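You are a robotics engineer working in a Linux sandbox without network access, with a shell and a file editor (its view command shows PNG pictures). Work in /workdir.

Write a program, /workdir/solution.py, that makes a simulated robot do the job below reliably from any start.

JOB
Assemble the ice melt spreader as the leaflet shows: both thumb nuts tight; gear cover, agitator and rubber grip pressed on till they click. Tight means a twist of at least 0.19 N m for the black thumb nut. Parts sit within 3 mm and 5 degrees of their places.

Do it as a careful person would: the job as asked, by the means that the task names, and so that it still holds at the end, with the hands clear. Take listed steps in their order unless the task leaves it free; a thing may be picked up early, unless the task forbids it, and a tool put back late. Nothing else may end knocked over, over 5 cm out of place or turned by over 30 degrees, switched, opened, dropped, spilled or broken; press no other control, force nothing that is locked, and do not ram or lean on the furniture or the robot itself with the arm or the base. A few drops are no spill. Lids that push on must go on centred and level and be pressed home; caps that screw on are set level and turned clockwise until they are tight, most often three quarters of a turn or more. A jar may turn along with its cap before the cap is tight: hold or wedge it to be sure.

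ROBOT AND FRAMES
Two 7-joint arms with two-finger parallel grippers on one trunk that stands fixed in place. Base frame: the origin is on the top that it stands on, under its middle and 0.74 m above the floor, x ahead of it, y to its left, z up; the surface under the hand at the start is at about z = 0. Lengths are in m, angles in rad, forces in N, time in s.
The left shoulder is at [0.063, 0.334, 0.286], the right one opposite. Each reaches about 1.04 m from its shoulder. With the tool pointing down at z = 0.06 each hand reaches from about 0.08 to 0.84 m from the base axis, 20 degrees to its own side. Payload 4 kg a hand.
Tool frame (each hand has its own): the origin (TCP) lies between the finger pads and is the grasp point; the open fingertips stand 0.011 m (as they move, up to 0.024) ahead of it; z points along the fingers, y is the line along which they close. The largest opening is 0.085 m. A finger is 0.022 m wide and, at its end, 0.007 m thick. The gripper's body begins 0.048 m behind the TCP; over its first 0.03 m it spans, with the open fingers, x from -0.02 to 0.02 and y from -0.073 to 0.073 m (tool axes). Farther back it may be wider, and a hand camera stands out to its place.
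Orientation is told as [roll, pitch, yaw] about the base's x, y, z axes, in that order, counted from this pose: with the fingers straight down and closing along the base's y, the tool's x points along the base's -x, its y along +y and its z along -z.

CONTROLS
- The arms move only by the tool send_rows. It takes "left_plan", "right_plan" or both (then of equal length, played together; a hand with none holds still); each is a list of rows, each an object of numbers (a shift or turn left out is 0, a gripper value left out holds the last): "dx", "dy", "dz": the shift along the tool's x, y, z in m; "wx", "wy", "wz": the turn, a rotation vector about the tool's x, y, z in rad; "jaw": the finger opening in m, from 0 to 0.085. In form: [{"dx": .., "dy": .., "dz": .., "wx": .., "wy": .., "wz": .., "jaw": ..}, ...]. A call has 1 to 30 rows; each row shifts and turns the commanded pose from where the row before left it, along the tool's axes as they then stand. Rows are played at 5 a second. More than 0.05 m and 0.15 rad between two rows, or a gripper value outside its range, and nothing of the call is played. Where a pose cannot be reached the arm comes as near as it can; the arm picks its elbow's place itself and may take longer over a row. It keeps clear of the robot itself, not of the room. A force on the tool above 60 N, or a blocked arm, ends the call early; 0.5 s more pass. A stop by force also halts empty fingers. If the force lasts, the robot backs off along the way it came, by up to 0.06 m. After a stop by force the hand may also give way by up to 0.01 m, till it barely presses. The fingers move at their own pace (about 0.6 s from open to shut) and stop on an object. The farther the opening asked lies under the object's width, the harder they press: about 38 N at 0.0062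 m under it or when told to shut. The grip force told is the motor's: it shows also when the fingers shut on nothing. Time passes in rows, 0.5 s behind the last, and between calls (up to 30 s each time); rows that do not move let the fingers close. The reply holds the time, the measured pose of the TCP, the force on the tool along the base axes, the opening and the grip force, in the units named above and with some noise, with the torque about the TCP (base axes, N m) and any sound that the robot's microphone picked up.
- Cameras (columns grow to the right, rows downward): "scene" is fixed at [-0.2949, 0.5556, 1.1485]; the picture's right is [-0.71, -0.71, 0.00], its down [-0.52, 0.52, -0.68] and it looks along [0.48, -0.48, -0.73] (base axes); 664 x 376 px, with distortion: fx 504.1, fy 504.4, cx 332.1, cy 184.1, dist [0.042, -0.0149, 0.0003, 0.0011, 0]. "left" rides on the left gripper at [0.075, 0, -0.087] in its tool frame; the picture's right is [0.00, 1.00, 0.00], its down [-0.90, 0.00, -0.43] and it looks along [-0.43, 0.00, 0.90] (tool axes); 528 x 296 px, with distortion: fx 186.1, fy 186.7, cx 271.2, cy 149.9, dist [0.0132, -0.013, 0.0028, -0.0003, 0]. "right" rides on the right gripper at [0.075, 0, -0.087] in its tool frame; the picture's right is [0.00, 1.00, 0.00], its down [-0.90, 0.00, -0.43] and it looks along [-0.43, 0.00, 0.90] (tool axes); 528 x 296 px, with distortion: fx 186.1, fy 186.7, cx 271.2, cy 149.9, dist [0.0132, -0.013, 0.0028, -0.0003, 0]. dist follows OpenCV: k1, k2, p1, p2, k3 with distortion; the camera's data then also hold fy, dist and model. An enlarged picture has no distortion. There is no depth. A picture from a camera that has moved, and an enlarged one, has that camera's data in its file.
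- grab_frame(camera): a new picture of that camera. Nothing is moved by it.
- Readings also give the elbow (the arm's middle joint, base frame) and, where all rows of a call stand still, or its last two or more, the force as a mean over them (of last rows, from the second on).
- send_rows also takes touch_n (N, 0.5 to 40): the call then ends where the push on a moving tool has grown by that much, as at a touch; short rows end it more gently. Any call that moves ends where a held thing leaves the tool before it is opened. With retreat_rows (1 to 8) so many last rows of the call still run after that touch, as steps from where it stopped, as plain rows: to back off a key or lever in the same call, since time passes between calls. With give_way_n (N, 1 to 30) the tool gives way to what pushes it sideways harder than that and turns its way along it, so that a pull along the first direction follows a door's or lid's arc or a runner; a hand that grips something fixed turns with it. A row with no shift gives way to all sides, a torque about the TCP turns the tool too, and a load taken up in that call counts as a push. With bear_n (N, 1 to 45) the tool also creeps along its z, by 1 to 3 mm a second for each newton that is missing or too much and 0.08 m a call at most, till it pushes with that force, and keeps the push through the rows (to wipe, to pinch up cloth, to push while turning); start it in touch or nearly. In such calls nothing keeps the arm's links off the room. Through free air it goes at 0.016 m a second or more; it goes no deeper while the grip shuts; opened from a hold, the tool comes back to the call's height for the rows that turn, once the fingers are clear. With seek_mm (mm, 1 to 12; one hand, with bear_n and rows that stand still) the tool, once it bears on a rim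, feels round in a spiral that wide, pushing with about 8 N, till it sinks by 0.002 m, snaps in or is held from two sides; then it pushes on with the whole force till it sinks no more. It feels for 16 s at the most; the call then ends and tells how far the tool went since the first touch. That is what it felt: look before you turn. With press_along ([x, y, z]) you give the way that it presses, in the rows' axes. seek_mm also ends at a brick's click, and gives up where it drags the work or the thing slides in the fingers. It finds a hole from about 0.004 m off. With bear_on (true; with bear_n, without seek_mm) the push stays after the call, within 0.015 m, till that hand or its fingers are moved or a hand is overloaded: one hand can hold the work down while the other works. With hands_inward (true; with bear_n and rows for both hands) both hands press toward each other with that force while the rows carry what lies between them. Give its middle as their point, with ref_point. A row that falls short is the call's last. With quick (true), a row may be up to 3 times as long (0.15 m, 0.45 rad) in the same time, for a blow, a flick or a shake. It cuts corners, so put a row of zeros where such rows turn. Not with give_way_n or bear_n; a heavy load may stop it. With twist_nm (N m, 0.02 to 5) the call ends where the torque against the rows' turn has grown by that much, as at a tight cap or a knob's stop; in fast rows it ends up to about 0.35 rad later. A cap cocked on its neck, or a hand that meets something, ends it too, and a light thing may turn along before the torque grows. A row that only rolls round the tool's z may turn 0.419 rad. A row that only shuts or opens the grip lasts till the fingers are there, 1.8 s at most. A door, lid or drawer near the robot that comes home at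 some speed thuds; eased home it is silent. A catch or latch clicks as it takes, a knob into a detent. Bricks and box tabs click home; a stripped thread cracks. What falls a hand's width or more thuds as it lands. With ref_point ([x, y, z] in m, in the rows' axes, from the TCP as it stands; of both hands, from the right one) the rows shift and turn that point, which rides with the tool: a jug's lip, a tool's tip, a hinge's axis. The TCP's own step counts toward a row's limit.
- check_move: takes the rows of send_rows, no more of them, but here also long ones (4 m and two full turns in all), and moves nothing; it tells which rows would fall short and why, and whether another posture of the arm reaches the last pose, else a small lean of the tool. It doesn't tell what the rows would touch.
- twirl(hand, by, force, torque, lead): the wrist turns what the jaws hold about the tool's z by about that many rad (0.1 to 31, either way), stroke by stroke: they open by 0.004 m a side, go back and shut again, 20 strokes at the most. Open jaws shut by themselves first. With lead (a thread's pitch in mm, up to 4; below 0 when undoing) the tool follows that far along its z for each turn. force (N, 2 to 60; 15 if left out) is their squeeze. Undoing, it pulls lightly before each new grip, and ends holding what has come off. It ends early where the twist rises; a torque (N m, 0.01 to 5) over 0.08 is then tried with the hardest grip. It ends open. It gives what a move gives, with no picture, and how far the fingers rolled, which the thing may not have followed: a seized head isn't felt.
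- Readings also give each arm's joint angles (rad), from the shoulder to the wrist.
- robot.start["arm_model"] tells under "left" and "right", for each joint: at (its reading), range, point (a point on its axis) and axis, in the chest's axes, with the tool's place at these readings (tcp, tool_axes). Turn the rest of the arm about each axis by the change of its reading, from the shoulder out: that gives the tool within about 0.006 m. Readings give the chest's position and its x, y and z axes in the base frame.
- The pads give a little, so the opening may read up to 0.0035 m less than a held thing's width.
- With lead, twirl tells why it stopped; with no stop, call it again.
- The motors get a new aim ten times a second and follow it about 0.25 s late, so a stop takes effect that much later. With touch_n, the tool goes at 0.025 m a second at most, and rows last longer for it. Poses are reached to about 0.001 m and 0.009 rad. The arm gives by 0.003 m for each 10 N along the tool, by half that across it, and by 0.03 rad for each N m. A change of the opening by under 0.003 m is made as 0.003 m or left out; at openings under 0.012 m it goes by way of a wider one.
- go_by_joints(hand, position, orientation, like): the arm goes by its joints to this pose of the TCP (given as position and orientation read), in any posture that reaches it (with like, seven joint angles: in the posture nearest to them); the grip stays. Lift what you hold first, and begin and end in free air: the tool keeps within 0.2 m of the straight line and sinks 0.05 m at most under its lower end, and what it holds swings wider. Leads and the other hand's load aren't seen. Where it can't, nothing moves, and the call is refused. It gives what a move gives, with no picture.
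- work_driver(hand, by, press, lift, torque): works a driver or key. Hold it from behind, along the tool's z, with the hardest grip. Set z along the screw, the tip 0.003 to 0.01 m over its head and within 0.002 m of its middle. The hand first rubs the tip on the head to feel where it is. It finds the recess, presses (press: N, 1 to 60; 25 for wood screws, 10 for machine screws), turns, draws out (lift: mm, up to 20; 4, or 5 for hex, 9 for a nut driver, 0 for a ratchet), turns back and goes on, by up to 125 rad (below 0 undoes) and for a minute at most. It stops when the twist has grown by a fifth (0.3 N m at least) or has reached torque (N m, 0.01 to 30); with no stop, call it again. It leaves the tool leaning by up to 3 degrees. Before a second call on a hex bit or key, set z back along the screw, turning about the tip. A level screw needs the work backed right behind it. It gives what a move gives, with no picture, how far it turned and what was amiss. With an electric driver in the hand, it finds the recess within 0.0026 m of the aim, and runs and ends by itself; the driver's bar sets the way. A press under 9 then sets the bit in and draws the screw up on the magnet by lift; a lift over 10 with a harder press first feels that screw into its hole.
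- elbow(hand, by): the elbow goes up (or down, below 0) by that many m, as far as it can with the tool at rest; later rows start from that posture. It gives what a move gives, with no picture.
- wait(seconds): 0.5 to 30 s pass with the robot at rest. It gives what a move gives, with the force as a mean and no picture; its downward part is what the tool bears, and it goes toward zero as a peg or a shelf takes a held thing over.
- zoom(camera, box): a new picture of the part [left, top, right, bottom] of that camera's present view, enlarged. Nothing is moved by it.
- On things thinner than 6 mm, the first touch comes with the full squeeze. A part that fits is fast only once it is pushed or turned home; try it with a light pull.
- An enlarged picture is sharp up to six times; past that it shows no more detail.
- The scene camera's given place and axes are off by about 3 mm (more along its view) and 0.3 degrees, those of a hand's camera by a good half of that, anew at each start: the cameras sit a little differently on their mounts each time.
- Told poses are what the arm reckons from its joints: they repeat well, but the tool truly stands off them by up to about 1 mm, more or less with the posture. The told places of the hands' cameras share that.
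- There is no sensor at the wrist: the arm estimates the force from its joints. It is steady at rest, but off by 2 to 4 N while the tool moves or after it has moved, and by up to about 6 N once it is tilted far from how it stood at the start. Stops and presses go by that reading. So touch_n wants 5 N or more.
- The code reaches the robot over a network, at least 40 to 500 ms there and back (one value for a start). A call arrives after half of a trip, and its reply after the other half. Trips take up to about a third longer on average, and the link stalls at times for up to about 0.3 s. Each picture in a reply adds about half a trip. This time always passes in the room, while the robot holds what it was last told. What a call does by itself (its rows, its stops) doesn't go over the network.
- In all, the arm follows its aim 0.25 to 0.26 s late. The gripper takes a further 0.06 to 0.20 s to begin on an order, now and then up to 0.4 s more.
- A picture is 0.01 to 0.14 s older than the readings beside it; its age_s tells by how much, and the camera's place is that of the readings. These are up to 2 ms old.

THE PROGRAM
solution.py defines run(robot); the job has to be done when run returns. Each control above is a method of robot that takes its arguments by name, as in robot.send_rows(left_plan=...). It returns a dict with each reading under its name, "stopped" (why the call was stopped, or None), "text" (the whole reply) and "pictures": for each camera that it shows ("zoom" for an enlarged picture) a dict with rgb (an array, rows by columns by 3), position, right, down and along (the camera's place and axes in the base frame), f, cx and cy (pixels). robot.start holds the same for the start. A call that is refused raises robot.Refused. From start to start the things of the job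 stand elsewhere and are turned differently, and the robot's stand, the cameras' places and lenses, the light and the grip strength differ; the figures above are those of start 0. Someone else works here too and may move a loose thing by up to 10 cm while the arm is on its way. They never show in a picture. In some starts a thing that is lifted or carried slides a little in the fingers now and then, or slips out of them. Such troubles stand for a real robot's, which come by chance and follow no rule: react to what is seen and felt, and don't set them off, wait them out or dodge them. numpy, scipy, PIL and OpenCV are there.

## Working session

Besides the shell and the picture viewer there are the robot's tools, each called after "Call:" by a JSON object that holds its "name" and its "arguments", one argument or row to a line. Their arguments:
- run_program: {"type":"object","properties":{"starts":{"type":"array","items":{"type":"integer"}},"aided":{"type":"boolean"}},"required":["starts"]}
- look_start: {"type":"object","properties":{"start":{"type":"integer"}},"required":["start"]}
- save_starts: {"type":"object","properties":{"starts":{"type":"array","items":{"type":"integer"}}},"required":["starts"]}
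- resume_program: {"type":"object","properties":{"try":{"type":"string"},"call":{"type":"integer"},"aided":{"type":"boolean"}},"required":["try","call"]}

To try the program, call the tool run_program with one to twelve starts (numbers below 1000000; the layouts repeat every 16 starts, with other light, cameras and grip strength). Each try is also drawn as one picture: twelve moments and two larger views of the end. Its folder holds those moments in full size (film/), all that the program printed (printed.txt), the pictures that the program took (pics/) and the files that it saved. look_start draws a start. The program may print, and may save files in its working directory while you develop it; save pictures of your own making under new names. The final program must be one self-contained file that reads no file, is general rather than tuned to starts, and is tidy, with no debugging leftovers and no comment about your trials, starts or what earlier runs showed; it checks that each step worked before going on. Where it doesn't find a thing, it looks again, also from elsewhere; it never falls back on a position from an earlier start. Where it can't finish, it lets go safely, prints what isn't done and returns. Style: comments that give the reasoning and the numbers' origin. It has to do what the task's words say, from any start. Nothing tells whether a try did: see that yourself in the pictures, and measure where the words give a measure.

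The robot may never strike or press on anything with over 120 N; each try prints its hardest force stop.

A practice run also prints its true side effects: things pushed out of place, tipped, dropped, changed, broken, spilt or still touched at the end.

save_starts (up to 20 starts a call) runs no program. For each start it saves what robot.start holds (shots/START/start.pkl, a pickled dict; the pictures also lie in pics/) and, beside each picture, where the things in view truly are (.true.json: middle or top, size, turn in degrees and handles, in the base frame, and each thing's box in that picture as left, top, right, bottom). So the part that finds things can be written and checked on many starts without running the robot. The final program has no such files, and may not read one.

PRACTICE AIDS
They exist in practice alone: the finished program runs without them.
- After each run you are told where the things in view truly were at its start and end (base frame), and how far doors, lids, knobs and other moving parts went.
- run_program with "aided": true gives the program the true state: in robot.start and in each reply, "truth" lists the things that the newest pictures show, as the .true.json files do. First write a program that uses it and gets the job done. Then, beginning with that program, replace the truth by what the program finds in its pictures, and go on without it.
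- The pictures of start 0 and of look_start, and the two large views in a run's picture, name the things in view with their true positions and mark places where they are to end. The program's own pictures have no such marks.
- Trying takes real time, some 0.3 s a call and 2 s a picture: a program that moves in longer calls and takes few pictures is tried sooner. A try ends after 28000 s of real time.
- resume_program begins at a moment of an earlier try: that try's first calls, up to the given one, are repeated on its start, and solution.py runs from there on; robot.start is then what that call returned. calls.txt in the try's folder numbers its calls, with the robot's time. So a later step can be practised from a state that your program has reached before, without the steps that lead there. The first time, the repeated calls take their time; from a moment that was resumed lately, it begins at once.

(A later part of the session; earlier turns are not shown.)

```bash
cd /workdir; cat src/d_arm.py src/e_motion.py
```

```text
# ---------------------------------------------------------------- the robot's own geometry

DOWN = pose(np.diag([-1.0, 1.0, -1.0]))     # the tool's axes at orientation [0, 0, 0]
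WIDE = 0.085


def fingertip(jaw):
    """How far the fingertips stand ahead of the TCP: they swing on links of 57.5 mm."""
    return (np.sqrt(57.5 ** 2 - (min(jaw, WIDE) / MM / 2 - 5.5) ** 2) - 33.0) * MM


def finger_screen(jaw):
    """What the hand hides from its own camera."""
    half, tip = jaw / MM / 2, fingertip(jaw) / MM
    s = Shape().box(-20, 20, -75, 75, -100, -45)
    for side in (-1, 1):
        s.box(-11, 11, side * half, side * (half + 8), tip - 38, tip)
        s.box(-12, 12, side * half, side * (half + 13), tip - 38, tip - 18)
        s.box(-15, 15, side * (half + 1), side * (half + 30), tip - 60, tip - 36)
        s.box(-20, 20, side * min(half, 8), side * 70, -60, tip - 44)
    return s


def pad_shape(jaw):
    """The crisp edges of the two finger pads, by which a hand's camera finds its own mounting."""
    half, tip = jaw / MM / 2, fingertip(jaw) / MM
    s = Shape(1.0)
    for side in (-1, 1):
        s.line((-8, side * (half + 0.1), tip), (8, side * (half + 0.1), tip))
        s.line((-10.85, side * half, tip - 4), (-10.85, side * half, tip - 22))
        for out in (1.6, 6.65):
            s.line((11, side * (half + out), tip - 5), (11, side * (half + out), tip - 36))
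        for back in (3.7, 37.5):
            s.line((11, side * (half + 2.3), tip - back), (11, side * (half + 6.3), tip - back))
    return s


@functools.lru_cache(maxsize=None)
def hand_balls(jaw):
    """Balls (x, y, z, radius in the tool frame) that fill the gripper with its cameras."""
    half, tip = jaw / MM / 2, fingertip(jaw) / MM
    balls = [(0, 0, z, 40) for z in (-112, -135, -160)]
    balls += [(0, y, z, 19) for y in (-26, 0, 26) for z in (-66, -88)]
    balls += [(-42, y, z, 16) for y in (-9, 9) for z in (-90, -108)]
    balls += [(83, y, -96, 20) for y in (-8, 8)] + [(55, 0, -112, 14)]
    balls += [(68, y, -147, 17) for y in (-32, -11, 11, 32)]
    for side in (-1, 1):
        balls += [(x, side * (half + 4), tip - back, 4) for x in (-7, 0, 7) for back in (4, 11, 18, 26)]
        knuckle, crook = np.array([half + 24, tip - 50]), np.array([56 + half / 5, -62 - half / 2])
        chain = [(half + 9, tip - 34), (half + 14, tip - 43)]
        chain += [knuckle + share * (crook - knuckle) for share in (0, 0.33, 0.67, 1)]
        balls += [(x, side * y, z, 9) for x in (-6, 6) for y, z in chain]
        balls += [(x, side * (half + 8), tip - 47, 7) for x in (-13, 13)]
    return np.array(balls) * MM


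class Kinematics:
    """One arm's joints, from the model in the robot's first reply."""

    def __init__(self, model, chest):
        self.limits = np.array(model['range'], float)
        self.points = apply(chest, model['point'])
        self.axes = unit(np.array(model['axis'], float)) @ chest[:3, :3].T
        axes = Rotation.from_matrix(np.array(model['tool_axes'], float).T).as_matrix()
        self.tool = chest @ pose(axes, model['tcp'])
        # Turning every joint back by its reading gives the arm at zero: straight up.
        self.tool, self.points, self.axes = self.forward(-np.array(model['at'], float))
        self.shoulder = np.r_[self.points[0, :2], self.points[1, 2]]
        self.upper, self.fore = np.diff(self.points[1::2, 2])
        self.hand = self.tool[2, 3] - self.points[5, 2]
        self.signs = np.sign(self.axes[:, 1] + self.axes[:, 2])

    def forward(self, q):
        """The tool's pose, and a point and the direction of each joint's axis."""
        R, t = np.eye(3), np.zeros(3)
        points, axes = np.empty((7, 3)), np.empty((7, 3))
        for i in range(7):
            points[i], axes[i] = R @ self.points[i] + t, R @ self.axes[i]
            R = R @ cv2.Rodrigues(self.axes[i] * q[i])[0]
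            t = points[i] - R @ self.points[i]
        return pose(R, t) @ self.tool, points, axes

    def solve(self, T, margin=0.1):
        """The elbow-up posture (joint 3 at zero) that puts the tool at T, or None."""
        wrist = T[:3, 3] - self.hand * T[:3, 2] - self.shoulder
        span = norm(wrist)
        bend = (span ** 2 - self.upper ** 2 - self.fore ** 2) / (2 * self.upper * self.fore)
        if not -0.9 < bend < 0.985:
            return None
        bend = np.arccos(bend)
        azimuth = np.arctan2(wrist[1], wrist[0])
        rise = np.arccos(wrist[2] / span) - np.arctan2(self.fore * np.sin(bend), self.upper + self.fore * np.cos(bend))
        rest = (inv(turn(z=azimuth) @ turn(y=rise + bend)) @ T @ inv(self.tool))[:3, :3]
        roll, flex = np.arctan2(rest[1, 2], rest[0, 2]), np.arccos(np.clip(rest[2, 2], -1, 1))
        q = np.array([azimuth, rise, 0, bend, roll, flex, np.arctan2(rest[2, 1], -rest[2, 0])]) * self.signs
        # The links are set off sideways by a few millimetres, which Newton steps take up.
        for _ in range(3):
            now, points, axes = self.forward(q)
            error = np.r_[T[:3, 3] - now[:3, 3], cv2.Rodrigues(T[:3, :3] @ now[:3, :3].T)[0].ravel()]
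            J = np.c_[np.cross(axes, now[:3, 3] - points), axes].T * [1, 1, 0, 1, 1, 1, 1]
            q = q + np.linalg.solve(J.T @ J + 1e-5 * np.eye(7), J.T @ error)
        q = wrap(q)
        # The elbow's bend does not depend on where the robot puts the elbow, so it needs less margin.
        margin = margin * np.array([1, 1, 1, 0.3, 1, 1, 1])
        within = np.all((q > self.limits[:, 0] + margin) & (q < self.limits[:, 1] - margin))
        # A wrist that is nearly straight would have to spin to follow small moves.
        return q if within and abs(q[5]) > 0.3 and norm(error) < 0.005 else None

    def link_balls(self, q):
        """The tool's pose, and balls that fill the upper arm, the forearm and the wrist."""
        tool, points, _ = self.forward(q)
        flange = apply(tool, (0, 0, -0.17))
        links = ((points[1], points[3], 9, 0.055), (points[3], points[5], 7, 0.05), (points[5], flange, 4, 0.045))
        return tool, np.vstack([np.c_[np.linspace(a, b, count), np.full(count, r)] for a, b, count, r in links])


# ---------------------------------------------------------------- moving

class Trouble(Exception):
    """A step did not go as it should; it is tried again from what is then seen."""


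class Askew(Trouble):
    """The part sits so badly in the fingers that it has to be put down and taken anew."""


class Refusal(Trouble):
    """The robot would not make a move."""


class Thing:
    """Something in the room, with its pose once that is known."""

    def __init__(self, name, shape, margin=2 * MM):
        self.name, self.shape, self.margin = name, shape, margin
        self.pose = None
        self.set_shape(shape)

    def set_shape(self, shape):
        self.shape, self.outline = shape, shape.outline()
        self.middle = (self.outline.min(0) + self.outline.max(0)) / 2
        self.radius = np.linalg.norm(self.outline - self.middle, axis=1).max() + 5 * MM

    def centre(self, T=None):
        return apply(self.pose if T is None else T, self.middle)


class Room:
    """All that the hands must keep off."""

    def __init__(self):
        self.things = []
        self.wall = None        # a pose on the table's far edge whose x axis points into the wall

    def clearance(self, balls, skip=()):
        """The least free space around these balls, less each obstacle's margin; 0.05 m at most."""
        centres, radii = balls[:, :3], balls[:, 3]
        # Only the fingertips have any business near the table.
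        least = min(0.05, np.min(centres[:, 2] - radii - 0.2 * (radii - 4 * MM)))
        if self.wall is not None:
            # A shelf juts out from the wall to 0.11 m before the table's edge, from 0.55 m up.
            # The wall's direction is taken from the leaflet, which stands askew by up to 5 degrees;
            # the 2 cm of free air on all long ways cover part of that doubt.
            local = apply(inv(self.wall), centres)
            ahead = -local[:, 0] - np.maximum(0.08 * np.abs(local[:, 1]) - 0.02, 0)
            shelf = np.hypot(np.maximum(ahead - 0.115, 0), np.maximum(0.54 - centres[:, 2], 0))
            least = min(least, np.min(np.minimum(ahead + 0.01, shelf) - radii))
        for thing in self.things:
            if thing.pose is None or thing in skip:
                continue
            near = np.linalg.norm(centres - thing.centre(), axis=1) - radii - thing.radius - thing.margin < least
            if near.any():
                gaps = thing.shape.distance(apply(inv(thing.pose), centres[near])) - radii[near]
                least = min(least, gaps.min() - thing.margin)
        return least


def gap(a, b):
    """The least distance between two sets of balls."""
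    return float(np.min(cdist(a[:, :3], b[:, :3]) - a[:, 3:] - b[:, 3]))


class Hand:
    """One arm with its gripper and camera."""

    def __init__(self, robot, name, room):
        self.robot, self.name, self.room, self.other = robot, name, room, None
        start = robot.start
        chest = pose(np.array(start['chest axes'], float).T, start['chest position'])
        self.arm = Kinematics(start['arm_model'][name], chest)
        column = Thing(name + ' column', Shape().tube(47, 0, 335), 6 * MM)
        column.pose = shift(*self.arm.shoulder[:2])
        self.column = column
        self.shoulder = np.r_[self.arm.shoulder, 0.06][None]       # a ball that stays even when the arm leans away
        room.things.append(column)
        self.lens = View(start['pictures'][name])
        self.held, self.hold = None, None   # the part in the fingers, and its pose in the tool frame
        self.grasp, self.first_hold = None, None    # the hold as it was planned, and as it first came out
        self.calibrated, self.refused = False, []   # refused: postures, each with that of the other arm
        self.note(start)
        self.aim, self.jaw, self.settled = self.tool, WIDE, True
        self.mount = inv(self.tool) @ self.lens.pose        # the camera's pose in the tool frame

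    # -- readings

    def note(self, reply):
        self.reply = reply
        angles = Rotation.from_euler('xyz', reply[self.name + '_orientation'])
        self.tool = pose(angles.as_matrix(), reply[self.name + '_position']) @ DOWN
        self.q = np.array(reply[self.name + '_joint angles'], float)
        self.width = reply[self.name + '_width']
        self.force, self.twist = np.array(reply[self.name + '_ft_force'], float), reply[self.name + '_torque'][2]
        if self.held:
            self.held.pose = self.tool @ self.hold

    def call(self, control, **arguments):
        try:
            reply = getattr(self.robot, control)(**arguments)
        except self.robot.Refused as refusal:
            raise Refusal(f'the {self.name} arm refused {control}: {refusal}') from None
        # A snap is told once, in whichever reply comes next; a picture's reply has no readings.
        if self.held and 'snap' in reply.get('heard', ''):
            self.held.clicked = True
        if control not in ('grab_frame', 'zoom'):
            self.note(reply)
            self.other.note(reply)
            self.settled = False
        trace(self, control, arguments, reply)  # DEV
        # The jaws are told to go well under a part's width, and only the part keeps them from it.
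        if self.held and self.width < self.jaw + 1.2 * MM:
            part, self.held, self.aim = self.held, None, self.tool
            dropped(self, part, reply)  # DEV
            part.lose(part.lying(part.pose))
            raise Trouble(f'the {part.name} has slipped out')
        return reply

    def settle(self):
        """The arm creeps on by some 0.5 mm after a call has returned."""
        if not self.settled:
            self.call('wait', seconds=0.5)
        self.settled = True

    # -- looking

    def screens(self, tool, jaw, load=None):
        """What hides the room from the hand's camera: the fingers and a load (shape, pose in the tool)."""
        return [(finger_screen(jaw), tool)] + ([(load[0], tool @ load[1])] if load else [])

    def held_shape(self):
        return self.held.squeezed(self.hold[1, :3], self.width)

    def load(self):
        return (self.held_shape(), self.hold) if self.held else None

    def camera(self, tool, jaw, load=None):
        """The camera as it would be with the tool there."""
        return Camera(tool @ self.mount, self.lens.f, self.lens.centre, self.lens.size,
                      self.screens(tool, jaw, load))

    def look(self, points=None, border=0.0):
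        """A new picture: the whole view, or enlarged to hold these points with a border around."""
        self.settle()
        if points is None:
            picture = self.call('grab_frame', camera=self.name)['pictures'][self.name]
        else:
            box = zoom_box(self.camera(self.tool, self.width), points, border)
            picture = self.call('zoom', camera=self.name, box=box)['pictures']['zoom']
        # The camera's told place stands about 1 mm off the tool's, so it is reckoned from the tool.
        view = View(picture, self.tool @ self.mount, self.screens(self.tool, self.width, self.load()))
        keep(view, picture)  # DEV
        return view

    def calibrate(self):
        """Finds how the camera truly sits on the hand, from the fingers that it sees."""
        pads = pad_shape(self.width)
        views = [self.look(apply(self.tool, (0, side * (self.width / 2 + 3 * MM), -0.008)), 0.018) for side in (-1, 1)]
        for view in views:
            view.screens = []
        eye = views[0].pose
        guess = sweep(views, pads, [self.tool], grid(8 * MM, 0.7 * MM, np.eye(3)), 0.7 * MM)[0][1]
        T = refine(views, pads, guess, (2 * MM,) * 3 + (0.004,) * 3, eye, reach=1 * MM)
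        note('pads', support(views, pads, T)[0], T, self.tool, views, pads, ())  # DEV
        if support(views, pads, T)[0] > 0.8:
            self.mount, self.calibrated = inv(T) @ eye, True

    # -- checking moves beforehand

    def balls(self, q, jaw):
        """The tool's pose and the balls of the arm; the first three lie at its own column."""
        tool, links = self.arm.link_balls(q)
        hand = hand_balls(round(jaw, 3))
        return tool, np.vstack([links, np.c_[apply(tool, hand[:, :3]), hand[:, 3]]])

    def clearance(self, q, jaw, skip=(), load=None, avoid=None):
        """The least free space around the arm, and around a load (thing, pose in the tool), in posture q."""
        tool, balls = self.balls(q, jaw)
        skip = [*skip, self.held]
        least = min(self.room.clearance(balls[9:], skip), self.room.clearance(balls[:9], skip + [self.column]),
                    gap(balls[16:], balls[:7]))
        if load:
            points = apply(tool @ load[1], load[0].outline)
            points = np.c_[points, np.full(len(points), 4 * MM)]
            least = min(least, self.room.clearance(points, skip + [load[0]]), gap(points, balls[:9]))
            balls = np.vstack([balls, points])
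        if avoid is not None:
            least = min(least, gap(balls, avoid) - 0.02)
        return least

    def line_clearance(self, poses, jaw, skip=()):
        """The least free space along straight moves through poses; negative if the arm can't follow."""
        least, last = 1.0, None
        for A, B in zip(poses, poses[1:]):
            count = 2 + int(norm(B[:3, 3] - A[:3, 3]) / 0.025)
            for share in np.linspace(0, 1, count)[(0 if last is None else 1):]:
                # The margin leaves room for the elbow, which wanders a little in straight moves.
                q = self.arm.solve(between(A, B, share), 0.15)
                if q is None or (last is not None and np.abs(q - last).max() > 1.0):
                    return -1.0
                least, last = min(least, self.clearance(q, jaw, skip, avoid=self.other.shoulder)), q
                if least < 0:
                    return least
        return least

    # -- moves

    def move(self, goal, step=0.03, jaw=None, still=0, **options):
        """Goes straight to goal, in rows of at most step, and stands still for some rows more."""
        start = self.aim
        count = max(1, int(np.ceil(max(norm(goal[:3, 3] - start[:3, 3]) / step, norm(rotvec(inv(start) @ goal)) / 0.1))))
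        poses = [between(start, goal, i / count) for i in range(count + 1)]
        rows = [dict(zip(('dx', 'dy', 'dz', 'wx', 'wy', 'wz'), np.r_[D[:3, 3], rotvec(D)].tolist()))
                for D in (inv(A) @ B for A, B in zip(poses, poses[1:]))] + [{'dz': 0.0}] * still
        if jaw is not None:
            rows[0]['jaw'] = self.jaw = float(jaw)
        for first in range(0, len(rows), 30):
            reply = self.call('send_rows', **{self.name + '_plan': rows[first:first + 30]}, **options)
            if reply['stopped']:
                break
        # Rows count from the commanded pose; a stop or a press sets that to where the tool is.
        self.aim = self.tool if reply['stopped'] or 'bear_n' in options else goal
        self.settled = still >= 3 and not reply['stopped']
        return reply

    def reach(self, goal, step=5 * MM, point=(0, 0, 0), within=1.5 * MM):
        """Goes straight to goal through free air, and corrects until this point of the tool is there."""
        for attempt in range(4):
            if self.move(goal, step, still=3, touch_n=8)['stopped']:
                raise Trouble(f'the {self.name} hand met something: {self.reply["stopped"]}')
            miss = apply(self.tool, point) - apply(goal, point)
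            twist = rotvec(self.tool @ inv(goal))
            if norm(miss) > 12 * MM or norm(twist) > 0.1:
                self.aim = self.tool
                raise Trouble(f'the {self.name} arm fell short')
            if norm(miss[:2]) < within and abs(miss[2]) < 1.5 * MM and norm(twist) < 0.012:
                break
            # The arm lands on a grid of about 1 mm and 0.01 rad, so a full correction overshoots.
            if attempt < 3:
                self.aim = pose(turn(*twist * (norm(twist) > 0.009))[:3, :3] @ goal[:3, :3], goal[:3, 3] + 0.7 * miss)

    def jaws(self, opening):
        self.jaw = float(np.clip(opening, 0, WIDE))
        return self.call('send_rows', **{self.name + '_plan': [{'jaw': self.jaw}, {'dz': 0.0}, {'dz': 0.0}]})

    def follow(self, path):
        """Goes by the joints through these postures."""
        for end in path:
            start = self.q
            # Short legs leave the robot no choice of its own about the way between.
            count = 1 + int(np.abs((end - start) * (1, 1, 1, 0.8, 0.6, 0.6, 0.25)).max() / 0.9)
            for q in np.linspace(start, end, count + 1)[1:]:
                goal = self.arm.forward(q)[0]
                angles = Rotation.from_matrix((goal @ DOWN)[:3, :3]).as_euler('xyz')
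                try:
                    reply = self.call('go_by_joints', hand=self.name, position=goal[:3, 3].tolist(),
                                      orientation=angles.tolist(), like=q.tolist())
                except Refusal:
                    self.refused.append((q, self.other.q))
                    raise
                if reply['stopped'] or norm(self.tool[:3, 3] - goal[:3, 3]) > 0.01:
                    self.aim = self.tool
                    raise Trouble(f'the {self.name} arm was stopped on its way: {reply["stopped"]}')
                self.aim = goal

    def rests(self):
        """Postures with the hand high, all round: from leaning right back to hanging 0.4 m out, and
        stretched upward, which gets an arm past the shelf where its shoulder stands close to the wall."""
        bends = ((-0.85, 1.7, 1.85), (-0.35, 2.1, 1.39), (-0.05, 1.95, 1.24), (0.3, 1.55, 1.29), (-0.55, 0.6, 0.4))
        return [np.array([azimuth, rise, 0, bend, 0, flex, 0]) * self.arm.signs
                for azimuth in np.arange(-165, 166, 15) * DEG for rise, bend, flex in bends]

    def route(self, goal, other):
        """The shortest chain of postures to goal through free air, with the other arm in posture other."""
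        avoid = self.other.balls(other, self.other.width)[1]
        refused = [q for q, theirs in self.refused if norm(theirs - other) < 0.3]

        @functools.lru_cache(None)
        def room(q):
            return self.clearance(np.array(q), self.width, load=self.held and (self.held, self.hold), avoid=avoid)

        ends = [(self.arm.forward(q)[0], room(tuple(q))) for q in (self.q, goal)]

        def roomy(q):
            """2 cm of free air; less only close to an end of the way that has less itself."""
            tool = self.arm.forward(q)[0][:3, 3]
            if any(norm(q - bad) < min(0.2, 0.5 * norm(self.q - bad)) for bad in refused):
                return False
            return room(tuple(q)) >= min([0.02] + [left - 2 * MM + 0.15 * norm(tool - T[:3, 3]) for T, left in ends])

        def free(a, b):
            count = 2 + int(np.abs((b - a) * (0.8, 0.8, 0.5, 0.6, 0.3, 0.3, 0.12)).max() / 0.02)
            return all(roomy(a + (b - a) * i / count) for i in sorted(range(1, count), key=lambda i: -(i & -i)))

        if norm(goal - self.q) < 0.02 or free(self.q, goal):
            return [goal]
        above = [self.arm.solve(shift(z=z) @ T) for T, _ in ends for z in (0.05, 0.11, 0.2)]
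        nodes = np.array([self.q, goal] + [q for q in above + self.rests() if q is not None and roomy(q)])
        lengths = 0.3 + np.linalg.norm((nodes[:, None] - nodes) * (1, 1, 1, 1, 0.5, 0.5, 0.15), axis=2)
        lengths[0, 1], good = np.inf, set()
        # Legs are checked only once the shortest chain uses them.
        for _ in range(500):
            before = dijkstra(lengths, indices=0, return_predecessors=True)[1]
            if before[1] < 0:
                break
            chain = [1]
            while chain[0] != 0:
                chain.insert(0, before[chain[0]])
            for leg in zip(chain, chain[1:]):
                if leg not in good and not free(*nodes[list(leg)]):
                    lengths[leg] = lengths[leg[::-1]] = np.inf
                    break
                good.add(leg)
            else:
                return list(nodes[chain[1:]])
        return None

    def retreats(self, postures):
        """Where this arm may wait while the other one takes these postures, the best place first.
        None stands for where it is."""
        wanted = np.vstack([self.other.balls(q, WIDE)[1][::2] for q in postures])
        present = self.other.balls(self.other.q, WIDE)[1]

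        def room(q):
            """The shoulder cannot get out of the way, so the free space counts only farther out."""
            balls = self.balls(q, self.width)[1]
            return min(gap(balls[3:], wanted), 0.06 + 3 * gap(balls[1:3], wanted))

        # Each arm keeps to its own side, where it is seldom in the way.
        spots = [(min(room(q), 0.16) - 0.1 * abs(q[1] + 0.85) - 0.03 * abs(q[0]) - 0.1 * (abs(q[3]) < 1), q)
                 for q in self.rests() if room(q) > 0.05 and self.clearance(q, self.width, avoid=present) > 0.02]
        # Neighbours tend to fail alike, so only places that differ are kept.
        chosen = []
        for _, q in sorted(spots, key=FIRST, reverse=True):
            chosen += [q] * all(norm(q - kept) > 0.7 for kept in chosen)
        return [None] * (room(self.q) > 0.09) + chosen[:8]

    def travel(self, T, later=()):
        """Goes to the pose T through free air; the other arm makes way for it and for later poses."""
        wanted = [self.arm.solve(pose) for pose in (T, *later)]
        if wanted[0] is None:
            raise Trouble(f'the {self.name} arm cannot reach its goal')
        for drawn_in in (False, True):
            for spot in self.other.retreats([q for q in wanted if q is not None]):
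                mine = self.route(wanted[0], self.other.q if spot is None else spot)
                theirs = [] if spot is None or mine is None else self.other.route(spot, self.q)
                if mine is not None and theirs is not None:
                    # The robot has its own idea of a free way; where it refuses one, the next is tried.
                    with contextlib.suppress(Refusal):
                        self.other.follow(theirs)
                        return self.follow(mine)
            # The arms may block each other; then this one draws in first.
            paths = (self.route(spot, self.other.q) for spot in self.retreats([self.other.q]) if spot is not None)
            self.follow([] if drawn_in else next(filter(None, paths), []))
        stuck(self, wanted)  # DEV
        raise Trouble(f'the {self.name} arm finds no free way')


def strain(hand, q):
    """A cost for postures near the ends of the joints' ranges, or with the arm stretched or folded."""
    free = np.minimum(q - hand.arm.limits[:, 0], hand.arm.limits[:, 1] - q)
    return float(6 * np.sum(np.maximum(0.6 - free, 0) ** 2) + 0.5 * (abs(q[3]) - 1.7) ** 2)


def zoom_box(camera, points, border):
    """The part of the camera's view that holds these points; beyond six times it gains no detail."""
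    pixels = camera.project(np.atleast_2d(points))
    low, high = np.clip(pixels.min(0), 0, camera.size), np.clip(pixels.max(0), 0, camera.size)
    span = high - low + 2 * border / camera.pixel(np.mean(np.atleast_2d(points), axis=0))
    half = camera.size / 2 * np.clip((span / camera.size).max(), 1 / 6, 0.98)
    middle = np.clip((low + high) / 2, half, camera.size - half)
    return np.r_[middle - half, middle + half].tolist()
```

```bash
cd /workdir; grep -h "flip" runs/037_start*/log.txt | cut -c1-150 | head -70; cat dev/hooks.py | head -150
```

```text
  flip 0.88 0.79 err -0 -0 0 yaw -0
  flip 0.88 0.78 err -0 -0 1 yaw -0
  flip 0.84 0.74 err -0 1 0 yaw -0
  flip 0.82 0.80 err -0 1 0 yaw -0
  flip 0.86 0.79 err 1 -1 0 yaw 1
  flip 0.91 0.81 err 1 -1 0 yaw 1
  flip 0.87 0.82 err 0 0 1 yaw 0
  flip 0.90 0.82 err 0 0 0 yaw 0
  flip 0.83 0.76 err -0 0 1 yaw 0
  flip 0.88 0.83 err -0 -0 1 yaw 0
  flip 0.87 0.69 err -0 -0 -0 yaw -0
  flip 0.87 0.72 err 0 -0 1 yaw -0
  flip 0.83 0.74 err 7 -26 -0 yaw -4
  flip 0.88 0.73 err 7 -26 -0 yaw -4
  flip 0.78 0.73 err 223 -258 -0 yaw -34
  flip 0.72 0.67 err 223 -257 -0 yaw -34
  flip 0.85 0.70 err 223 -257 0 yaw 82
  flip 0.86 0.67 err 223 -257 0 yaw 82
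  flip 0.93 0.85 err -0 -0 1 yaw 0
  flip 0.91 0.84 err -0 -0 1 yaw 0
  flip 0.76 0.79 err -0 1 1 yaw 0
  flip 0.75 0.91 err -1 1 -0 yaw -179
  flip 0.81 0.69 err -0 2 1 yaw 0
  flip 0.78 0.80 err -0 1 1 yaw 0
  flip 0.74 0.91 err -0 1 -0 yaw -179
  flip 0.84 0.80 err -0 1 1 yaw 0
  flip 0.83 0.81 err -0 1 1 yaw 0
  flip 0.87 0.70 err -17 101 0 yaw 47
  flip 0.92 0.72 err -17 102 0 yaw 47
  flip 0.88 0.83 err 0 0 1 yaw 0
  flip 0.85 0.90 err 1 0 1 yaw 1
  flip 0.73 0.91 err 1 -0 1 yaw 180
  flip 0.88 0.85 err 1 -0 1 yaw 1
  flip 0.77 0.88 err 1 0 1 yaw 0
  flip 0.71 0.88 err 1 0 1 yaw 180
  flip 0.89 0.84 err 1 0 1 yaw 1
  flip 0.79 0.89 err 1 0 1 yaw 1
  flip 0.72 0.89 err 0 -0 1 yaw 179
  flip 0.89 0.83 err 1 0 1 yaw 1
  flip 0.83 0.89 err 1 0 1 yaw 1
  flip 0.73 0.90 err 1 0 1 yaw 179
  flip 0.91 0.86 err 1 0 1 yaw 1
  flip 0.83 0.89 err 1 -0 1 yaw 1
  flip 0.91 0.72 err -2 -1 -0 yaw -0
  flip 0.91 0.70 err -2 -1 -0 yaw -0
  flip 0.88 0.79 err -0 0 0 yaw -0
  flip 0.87 0.77 err -0 0 0 yaw -0
  flip 0.88 0.84 err 280 -44 0 yaw 150
  flip 0.89 0.86 err 280 -45 0 yaw 150
  flip 0.91 0.73 err -1 -1 0 yaw 0
  flip 0.93 0.71 err -1 -1 0 yaw 0
  flip 0.94 0.75 err -1 0 -0 yaw 0
  flip 0.91 0.73 err -0 0 -0 yaw 0
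  flip 0.86 0.76 err 149 -627 0 yaw -60
  flip 0.82 0.78 err 149 -627 0 yaw -60
  flip 0.90 0.83 err 1 1 -0 yaw 1
  flip 0.93 0.81 err 0 1 -1 yaw 1
  flip 0.90 0.73 err 0 1 0 yaw 1
  flip 0.90 0.71 err 0 1 0 yaw 1
  flip 0.83 0.70 err -0 0 -1 yaw 1
  flip 0.81 0.75 err -0 0 0 yaw 1


import pickle, os, time, traceback
LOG = open('log.txt', 'w')
STATE = dict(calls=0, pics=0, truth={}, notes=0)
def say(*a):
    print(*a, file=LOG, flush=True)
def log(*a):
    print(*a, file=LOG, flush=True)
def f1(v, k=1/MM, n=1):
    return ' '.join(('%.' + str(n) + 'f') % (x * k) for x in np.ravel(v))
def trace(hand, control, arguments, reply):
    STATE['calls'] += 1; snapshot()
    if (control in ('zoom', 'grab_frame') or control == 'wait' and arguments['seconds'] == 0.5) and len(reply.get('heard', '')) == 0: return
    if control in ('zoom', 'grab_frame'): return print(f"  [{STATE['calls']}] picture heard {reply['heard']}", file=LOG, flush=True)
    opts = {k: (np.round(v, 2).tolist() if isinstance(v, list) else v) for k, v in arguments.items() if not k.endswith('_plan') and k not in ('position', 'orientation', 'like', 'hand')}
    extra = {k: v for k, v in reply.items() if not k.startswith(('left_', 'right_', 'chest', 'left joints', 'right joints', 'stopped')) and k not in ('t', 'text', 'pictures', 'truth', 'stopped')}
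    print(f"  [{STATE['calls']}] t{reply['t']:.0f} {hand.name[0]} {control} {opts or ''} p {f1(hand.tool[:3,3])} F {f1(hand.force,1,0)} Tz {reply[hand.name+'_torque'][2]:.2f} w {hand.width/MM:.1f} {str(reply['stopped'] or '').split('; the commanded')[0].replace('the force on the tool changed by as much as was asked', 'TOUCH')} {extra or ''}", file=LOG, flush=True)
def keep(view, picture):
    STATE['pics'] += 1
    view.number = STATE['pics']
def note(label, share, T, before, views, shape, others, point=(0, 0, 0), axes=np.eye(4)):
    STATE['notes'] += 1
    d = (apply(T, point) - apply(before, point)) @ axes[:3, :3]; r = rotvec(T @ inv(before)) @ axes[:3, :3]
    print(f"n{STATE['notes']} {label} s{share:.2f} d {f1(d)} r {f1(r, 1/DEG)}", file=LOG, flush=True)
    vs = [dict(rgb=cv2.imencode('.png', v.rgb)[1], pose=v.pose, f=v.f, centre=v.centre, screens=[(pack(s), t) for s, t in v.screens]) for v in views]
    pickle.dump(dict(label=label, T=T, before=before, views=vs, shape=pack(shape), others=[(pack(s), t) for s, t in others], axes=axes), open(f"n{STATE['notes']}.pkl", 'wb'))
def pack(s):
    if isinstance(s, Group): return [(pack(m), T) for m, T, _ in s.members]
    return {k: v for k, v in s.__dict__.items() if 'tags' not in k}
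def truth_pose(t):
    x, y, z = t['centre']; yaw = t['yaw'] * DEG; n = t['name']
    if n == 'spreader body': return upright(x, y, yaw) @ shift(.026)
    if n == 'gear cover': return upright(x, y, yaw) @ shift(-.0075)
    if n == 'gear spindle': return upright(x, y, yaw, .005)
    if n == 'rubber grip': return upright(x, y, yaw, .0145) @ turn(y=90 * DEG) @ shift(0, 0, -.045)
    if n == 'gear crank': return upright(x, y, yaw, z) @ turn(y=(90 - t['tilt']) * DEG) @ shift(-.0115, 0, -.046)
    if n == 'spreader leaflet': return upright(x, y, yaw + 90 * DEG)
    return upright(x, y, yaw)
def seed(bench, truth):
    truth = list(truth)
    for thing in bench.room.things:
        for t in truth:
            if t['name'] == thing.name and thing.pose is None:
                thing.pose = truth_pose(t); thing.lost = False; truth.remove(t); break
    L = bench.leaflet.pose
    if L is not None:
        bench.room.wall = L @ shift(.12)
def load_truth(robot):
    """the layouts repeat, so the saved starts tell where things are"""
    import json, glob
    n = int(STATE.get('layout', -1))
    if 'truth' in robot.start: STATE['truth0'] = list(robot.start['truth'])
    else: return
    body = [t for t in STATE['truth0'] if t['name'] == 'spreader leaflet'][0]
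    for f in glob.glob('/workdir/shots/*/pics/*.true.json'):
        ts = json.load(open(f))['things']
        if any(t['name'] == body['name'] and t['centre'] == body['centre'] for t in ts): STATE['truth0'] += ts
def against(thing, T):
    """error against the start truth, if there is any"""
    ts = [t for t in STATE.get('truth0', []) if t['name'] == thing.name]
    if not ts: return f1(thing.centre(T), n=0) + ' yaw %.0f' % (heading(T) / DEG)
    G = min(map(truth_pose, ts), key=lambda G: norm(thing.centre(G) - thing.centre(T)))
    r = rotvec(T @ inv(G)); p = getattr(thing, 'period', 2 * np.pi)
    a = wrap(r[2], p) if p else (np.arccos(np.clip(T[:3, 2] @ G[:3, 2], -1, 1)))
    return 'err ' + f1(thing.centre(T) - thing.centre(G), n=0) + ' yaw %.0f' % (a / DEG)
def stuck(h, wanted):
    load = h.held and (h.held, h.hold)
    say('STUCK start %.1f goal %.1f' % tuple(h.clearance(q, h.width, load=load) / MM for q in (h.q, wanted[0])), 'spots', len(h.other.retreats([q for q in wanted if q is not None])), f1(h.q, 1, 2), '|', f1(wanted[0], 1, 2), '|', f1(h.other.q, 1, 2))
def snapshot():
    b = STATE.get('bench')
    if b is None: return
    if 'states' not in STATE:
        STATE['states'] = open('states.pkl', 'wb'); pickle.dump({k: v for k, v in b.robot.start.items()}, STATE['states'])
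    s = dict(call=STATE['calls'], wall=b.room.wall, things=[(t.pose, getattr(t, 'fitted', None), t.margin) for t in b.room.things],
             hands=[(h.mount, h.held and b.parts.index(h.held), h.hold) for h in b.hands],
             more=dict(busy=b.hands.index(b.busy), pushed=b.body.pushed, lost=[getattr(t, 'lost', None) for t in b.room.things], clicked=[p.clicked for p in b.parts],
                       hands=[(h.first_hold, h.grasp and tuple(h.grasp), h.jaw) for h in b.hands]))
    pickle.dump(s, STATE['states']); STATE['states'].flush()
class Shim:
    def __init__(self, robot, start): self._r, self.start = robot, start
    def __getattr__(self, k): return getattr(self._r, k)
def restore(robot, run, call=None):
    if call is None:    # the last call that had ended by now
        import re
        call = max(int(m[1]) for m in re.finditer(r'\[(\d+)\] t(\d+) ', open(f'/workdir/runs/{run}/log.txt').read()) if int(m[2]) <= round(robot.start['t']))
    f = open(f'/workdir/runs/{run}/states.pkl', 'rb'); start = pickle.load(f); last = None
    while True:
        try: s = pickle.load(f)
        except EOFError: break
        last = s
        if s['call'] > call: break
    b = Bench(Shim(robot, start)); b.room.wall = last['wall']
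    for t, (T, fitted, margin) in zip(b.room.things, last['things']):
        t.pose, t.margin, t.lost = T, margin, T is None
        if isinstance(t, Part): t.fitted = fitted
    r = robot.wait(seconds=0.5)
    for h, (mount, held, hold) in zip(b.hands, last['hands']):
        h.note(r); h.calibrated = True; h.mount, h.held, h.hold, h.aim, h.jaw = mount, None if held is None else b.parts[held], hold, h.tool, h.width
        if h.held: h.first_hold, h.grasp, h.jaw, b.busy = hold, Grasp(inv(hold), h.held.width, 0, True), max(h.width - 0.009, 0), h; h.note(r)
    m = last.get('more')
    if m:
        b.busy, b.body.pushed = b.hands[m['busy']], m['pushed']
        for t, lost in zip(b.room.things, m['lost']): t.lost = lost
        for p, c in zip(b.parts, m['clicked']): p.clicked = c
        for h, (fh, g, jaw) in zip(b.hands, m['hands']): h.first_hold, h.grasp, h.jaw = fh, g and Grasp(*g), jaw
    else:
        for p in b.parts: p.clicked = p.clicks and p.fitted is not None
    if b.parts[1].fitted is not None: b.parts[0].set_shape(spindle_shape(teeth=False))
    STATE['calls'] = call + 1; STATE['bench'] = b
    return b
def aim_camera(hand, point, azimuth, elevation, distance, roll=0.0):
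    """tool pose whose camera looks at point"""
    d = -np.array([np.cos(azimuth) * np.cos(elevation), np.sin(azimuth) * np.cos(elevation), np.sin(elevation)])
    out = []
    for up in (1, -1):
        x = unit(np.cross(d, UP)) * up; y = np.cross(d, x)
        C = pose(np.c_[x, y, d], np.array(point) - d * distance) @ turn(x=roll)
        out.append(C @ inv(hand.mount))
    return out
def side_views(b, hand, point, azimuths, elevation, distance, border, shape, T, label='side'):
    views = []
    for a in azimuths:
        for G in [G for r in (0, 0.3, -0.3) for G in aim_camera(hand, point, a * DEG, elevation * DEG, distance, r)]:
            q = hand.arm.solve(G, 0.15)
            if q is None or hand.clearance(q, hand.width) < 0.015: continue
            try: hand.travel(G)
            except Trouble as e: continue
            views.append(hand.look(point, border)); break
    note(label, 0, T, T, views, shape, ())
    say(label, len(views), 'views')
def brief(r):
    return {k: v for k, v in r.items() if not k.startswith(('left_', 'right_', 'chest')) and k not in ('text', 'pictures', 'truth')}
def dropped(hand, part, reply):
    b = STATE.get('bench')
    say('DROPPED', part.name, 'at', f1(part.centre(), n=0), 'from body', f1(apply(inv(b.body.pose), part.centre()), n=0), [f.name for f in traceback.extract_stack()[-7:-2]])
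    for c in ('scene', hand.name):
        hand.robot.wait(seconds=1); STATE['calls'] += 2
        for t in hand.robot.grab_frame(camera=c).get('truth', []):
            if t['name'] == part.name: say('  LANDED', c, f1(t['centre'], n=0), 'tilt', t.get('tilt'), 'yaw', t['yaw'])
```

```bash
cd /workdir; grep -H -A2 "DROPPED" runs/*/log.txt | grep -E "DROPPED|LANDED" | sed 's/runs\///; s/\/log.txt//' | cut -c1-190; grep -l "slipped" runs/*/printed.txt | head -30
```

```text
037_start303:DROPPED gear cover at 177 338 108 from body -4 -175 108 ['fit', 'install', 'fetch', 'lift', 'move']
037_start303-  LANDED scene 184 312 18 tilt 0 yaw 84.0
037_start303-  LANDED right 184 312 18 tilt 0 yaw 84.0
037_start303:DROPPED gear cover at 383 84 124 from body -250 39 125 ['install', 'put_in', 'bring', 'travel', 'follow']
037_start303-  LANDED scene 409 218 20 tilt 167 yaw -149.0
037_start303-  LANDED right 409 218 20 tilt 167 yaw -149.0
037_start310:DROPPED black thumb nut at 402 189 147 from body 42 -110 147 ['install', 'put_in', 'bring', 'travel', 'follow']
037_start310-  LANDED scene 354 102 8 tilt 0 yaw -63.0
037_start310-  LANDED scene 468 116 8 tilt 0 yaw -20.0
runs/034_start208/printed.txt
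runs/034_start220/printed.txt
runs/037_start303/printed.txt
runs/037_start310/printed.txt
```

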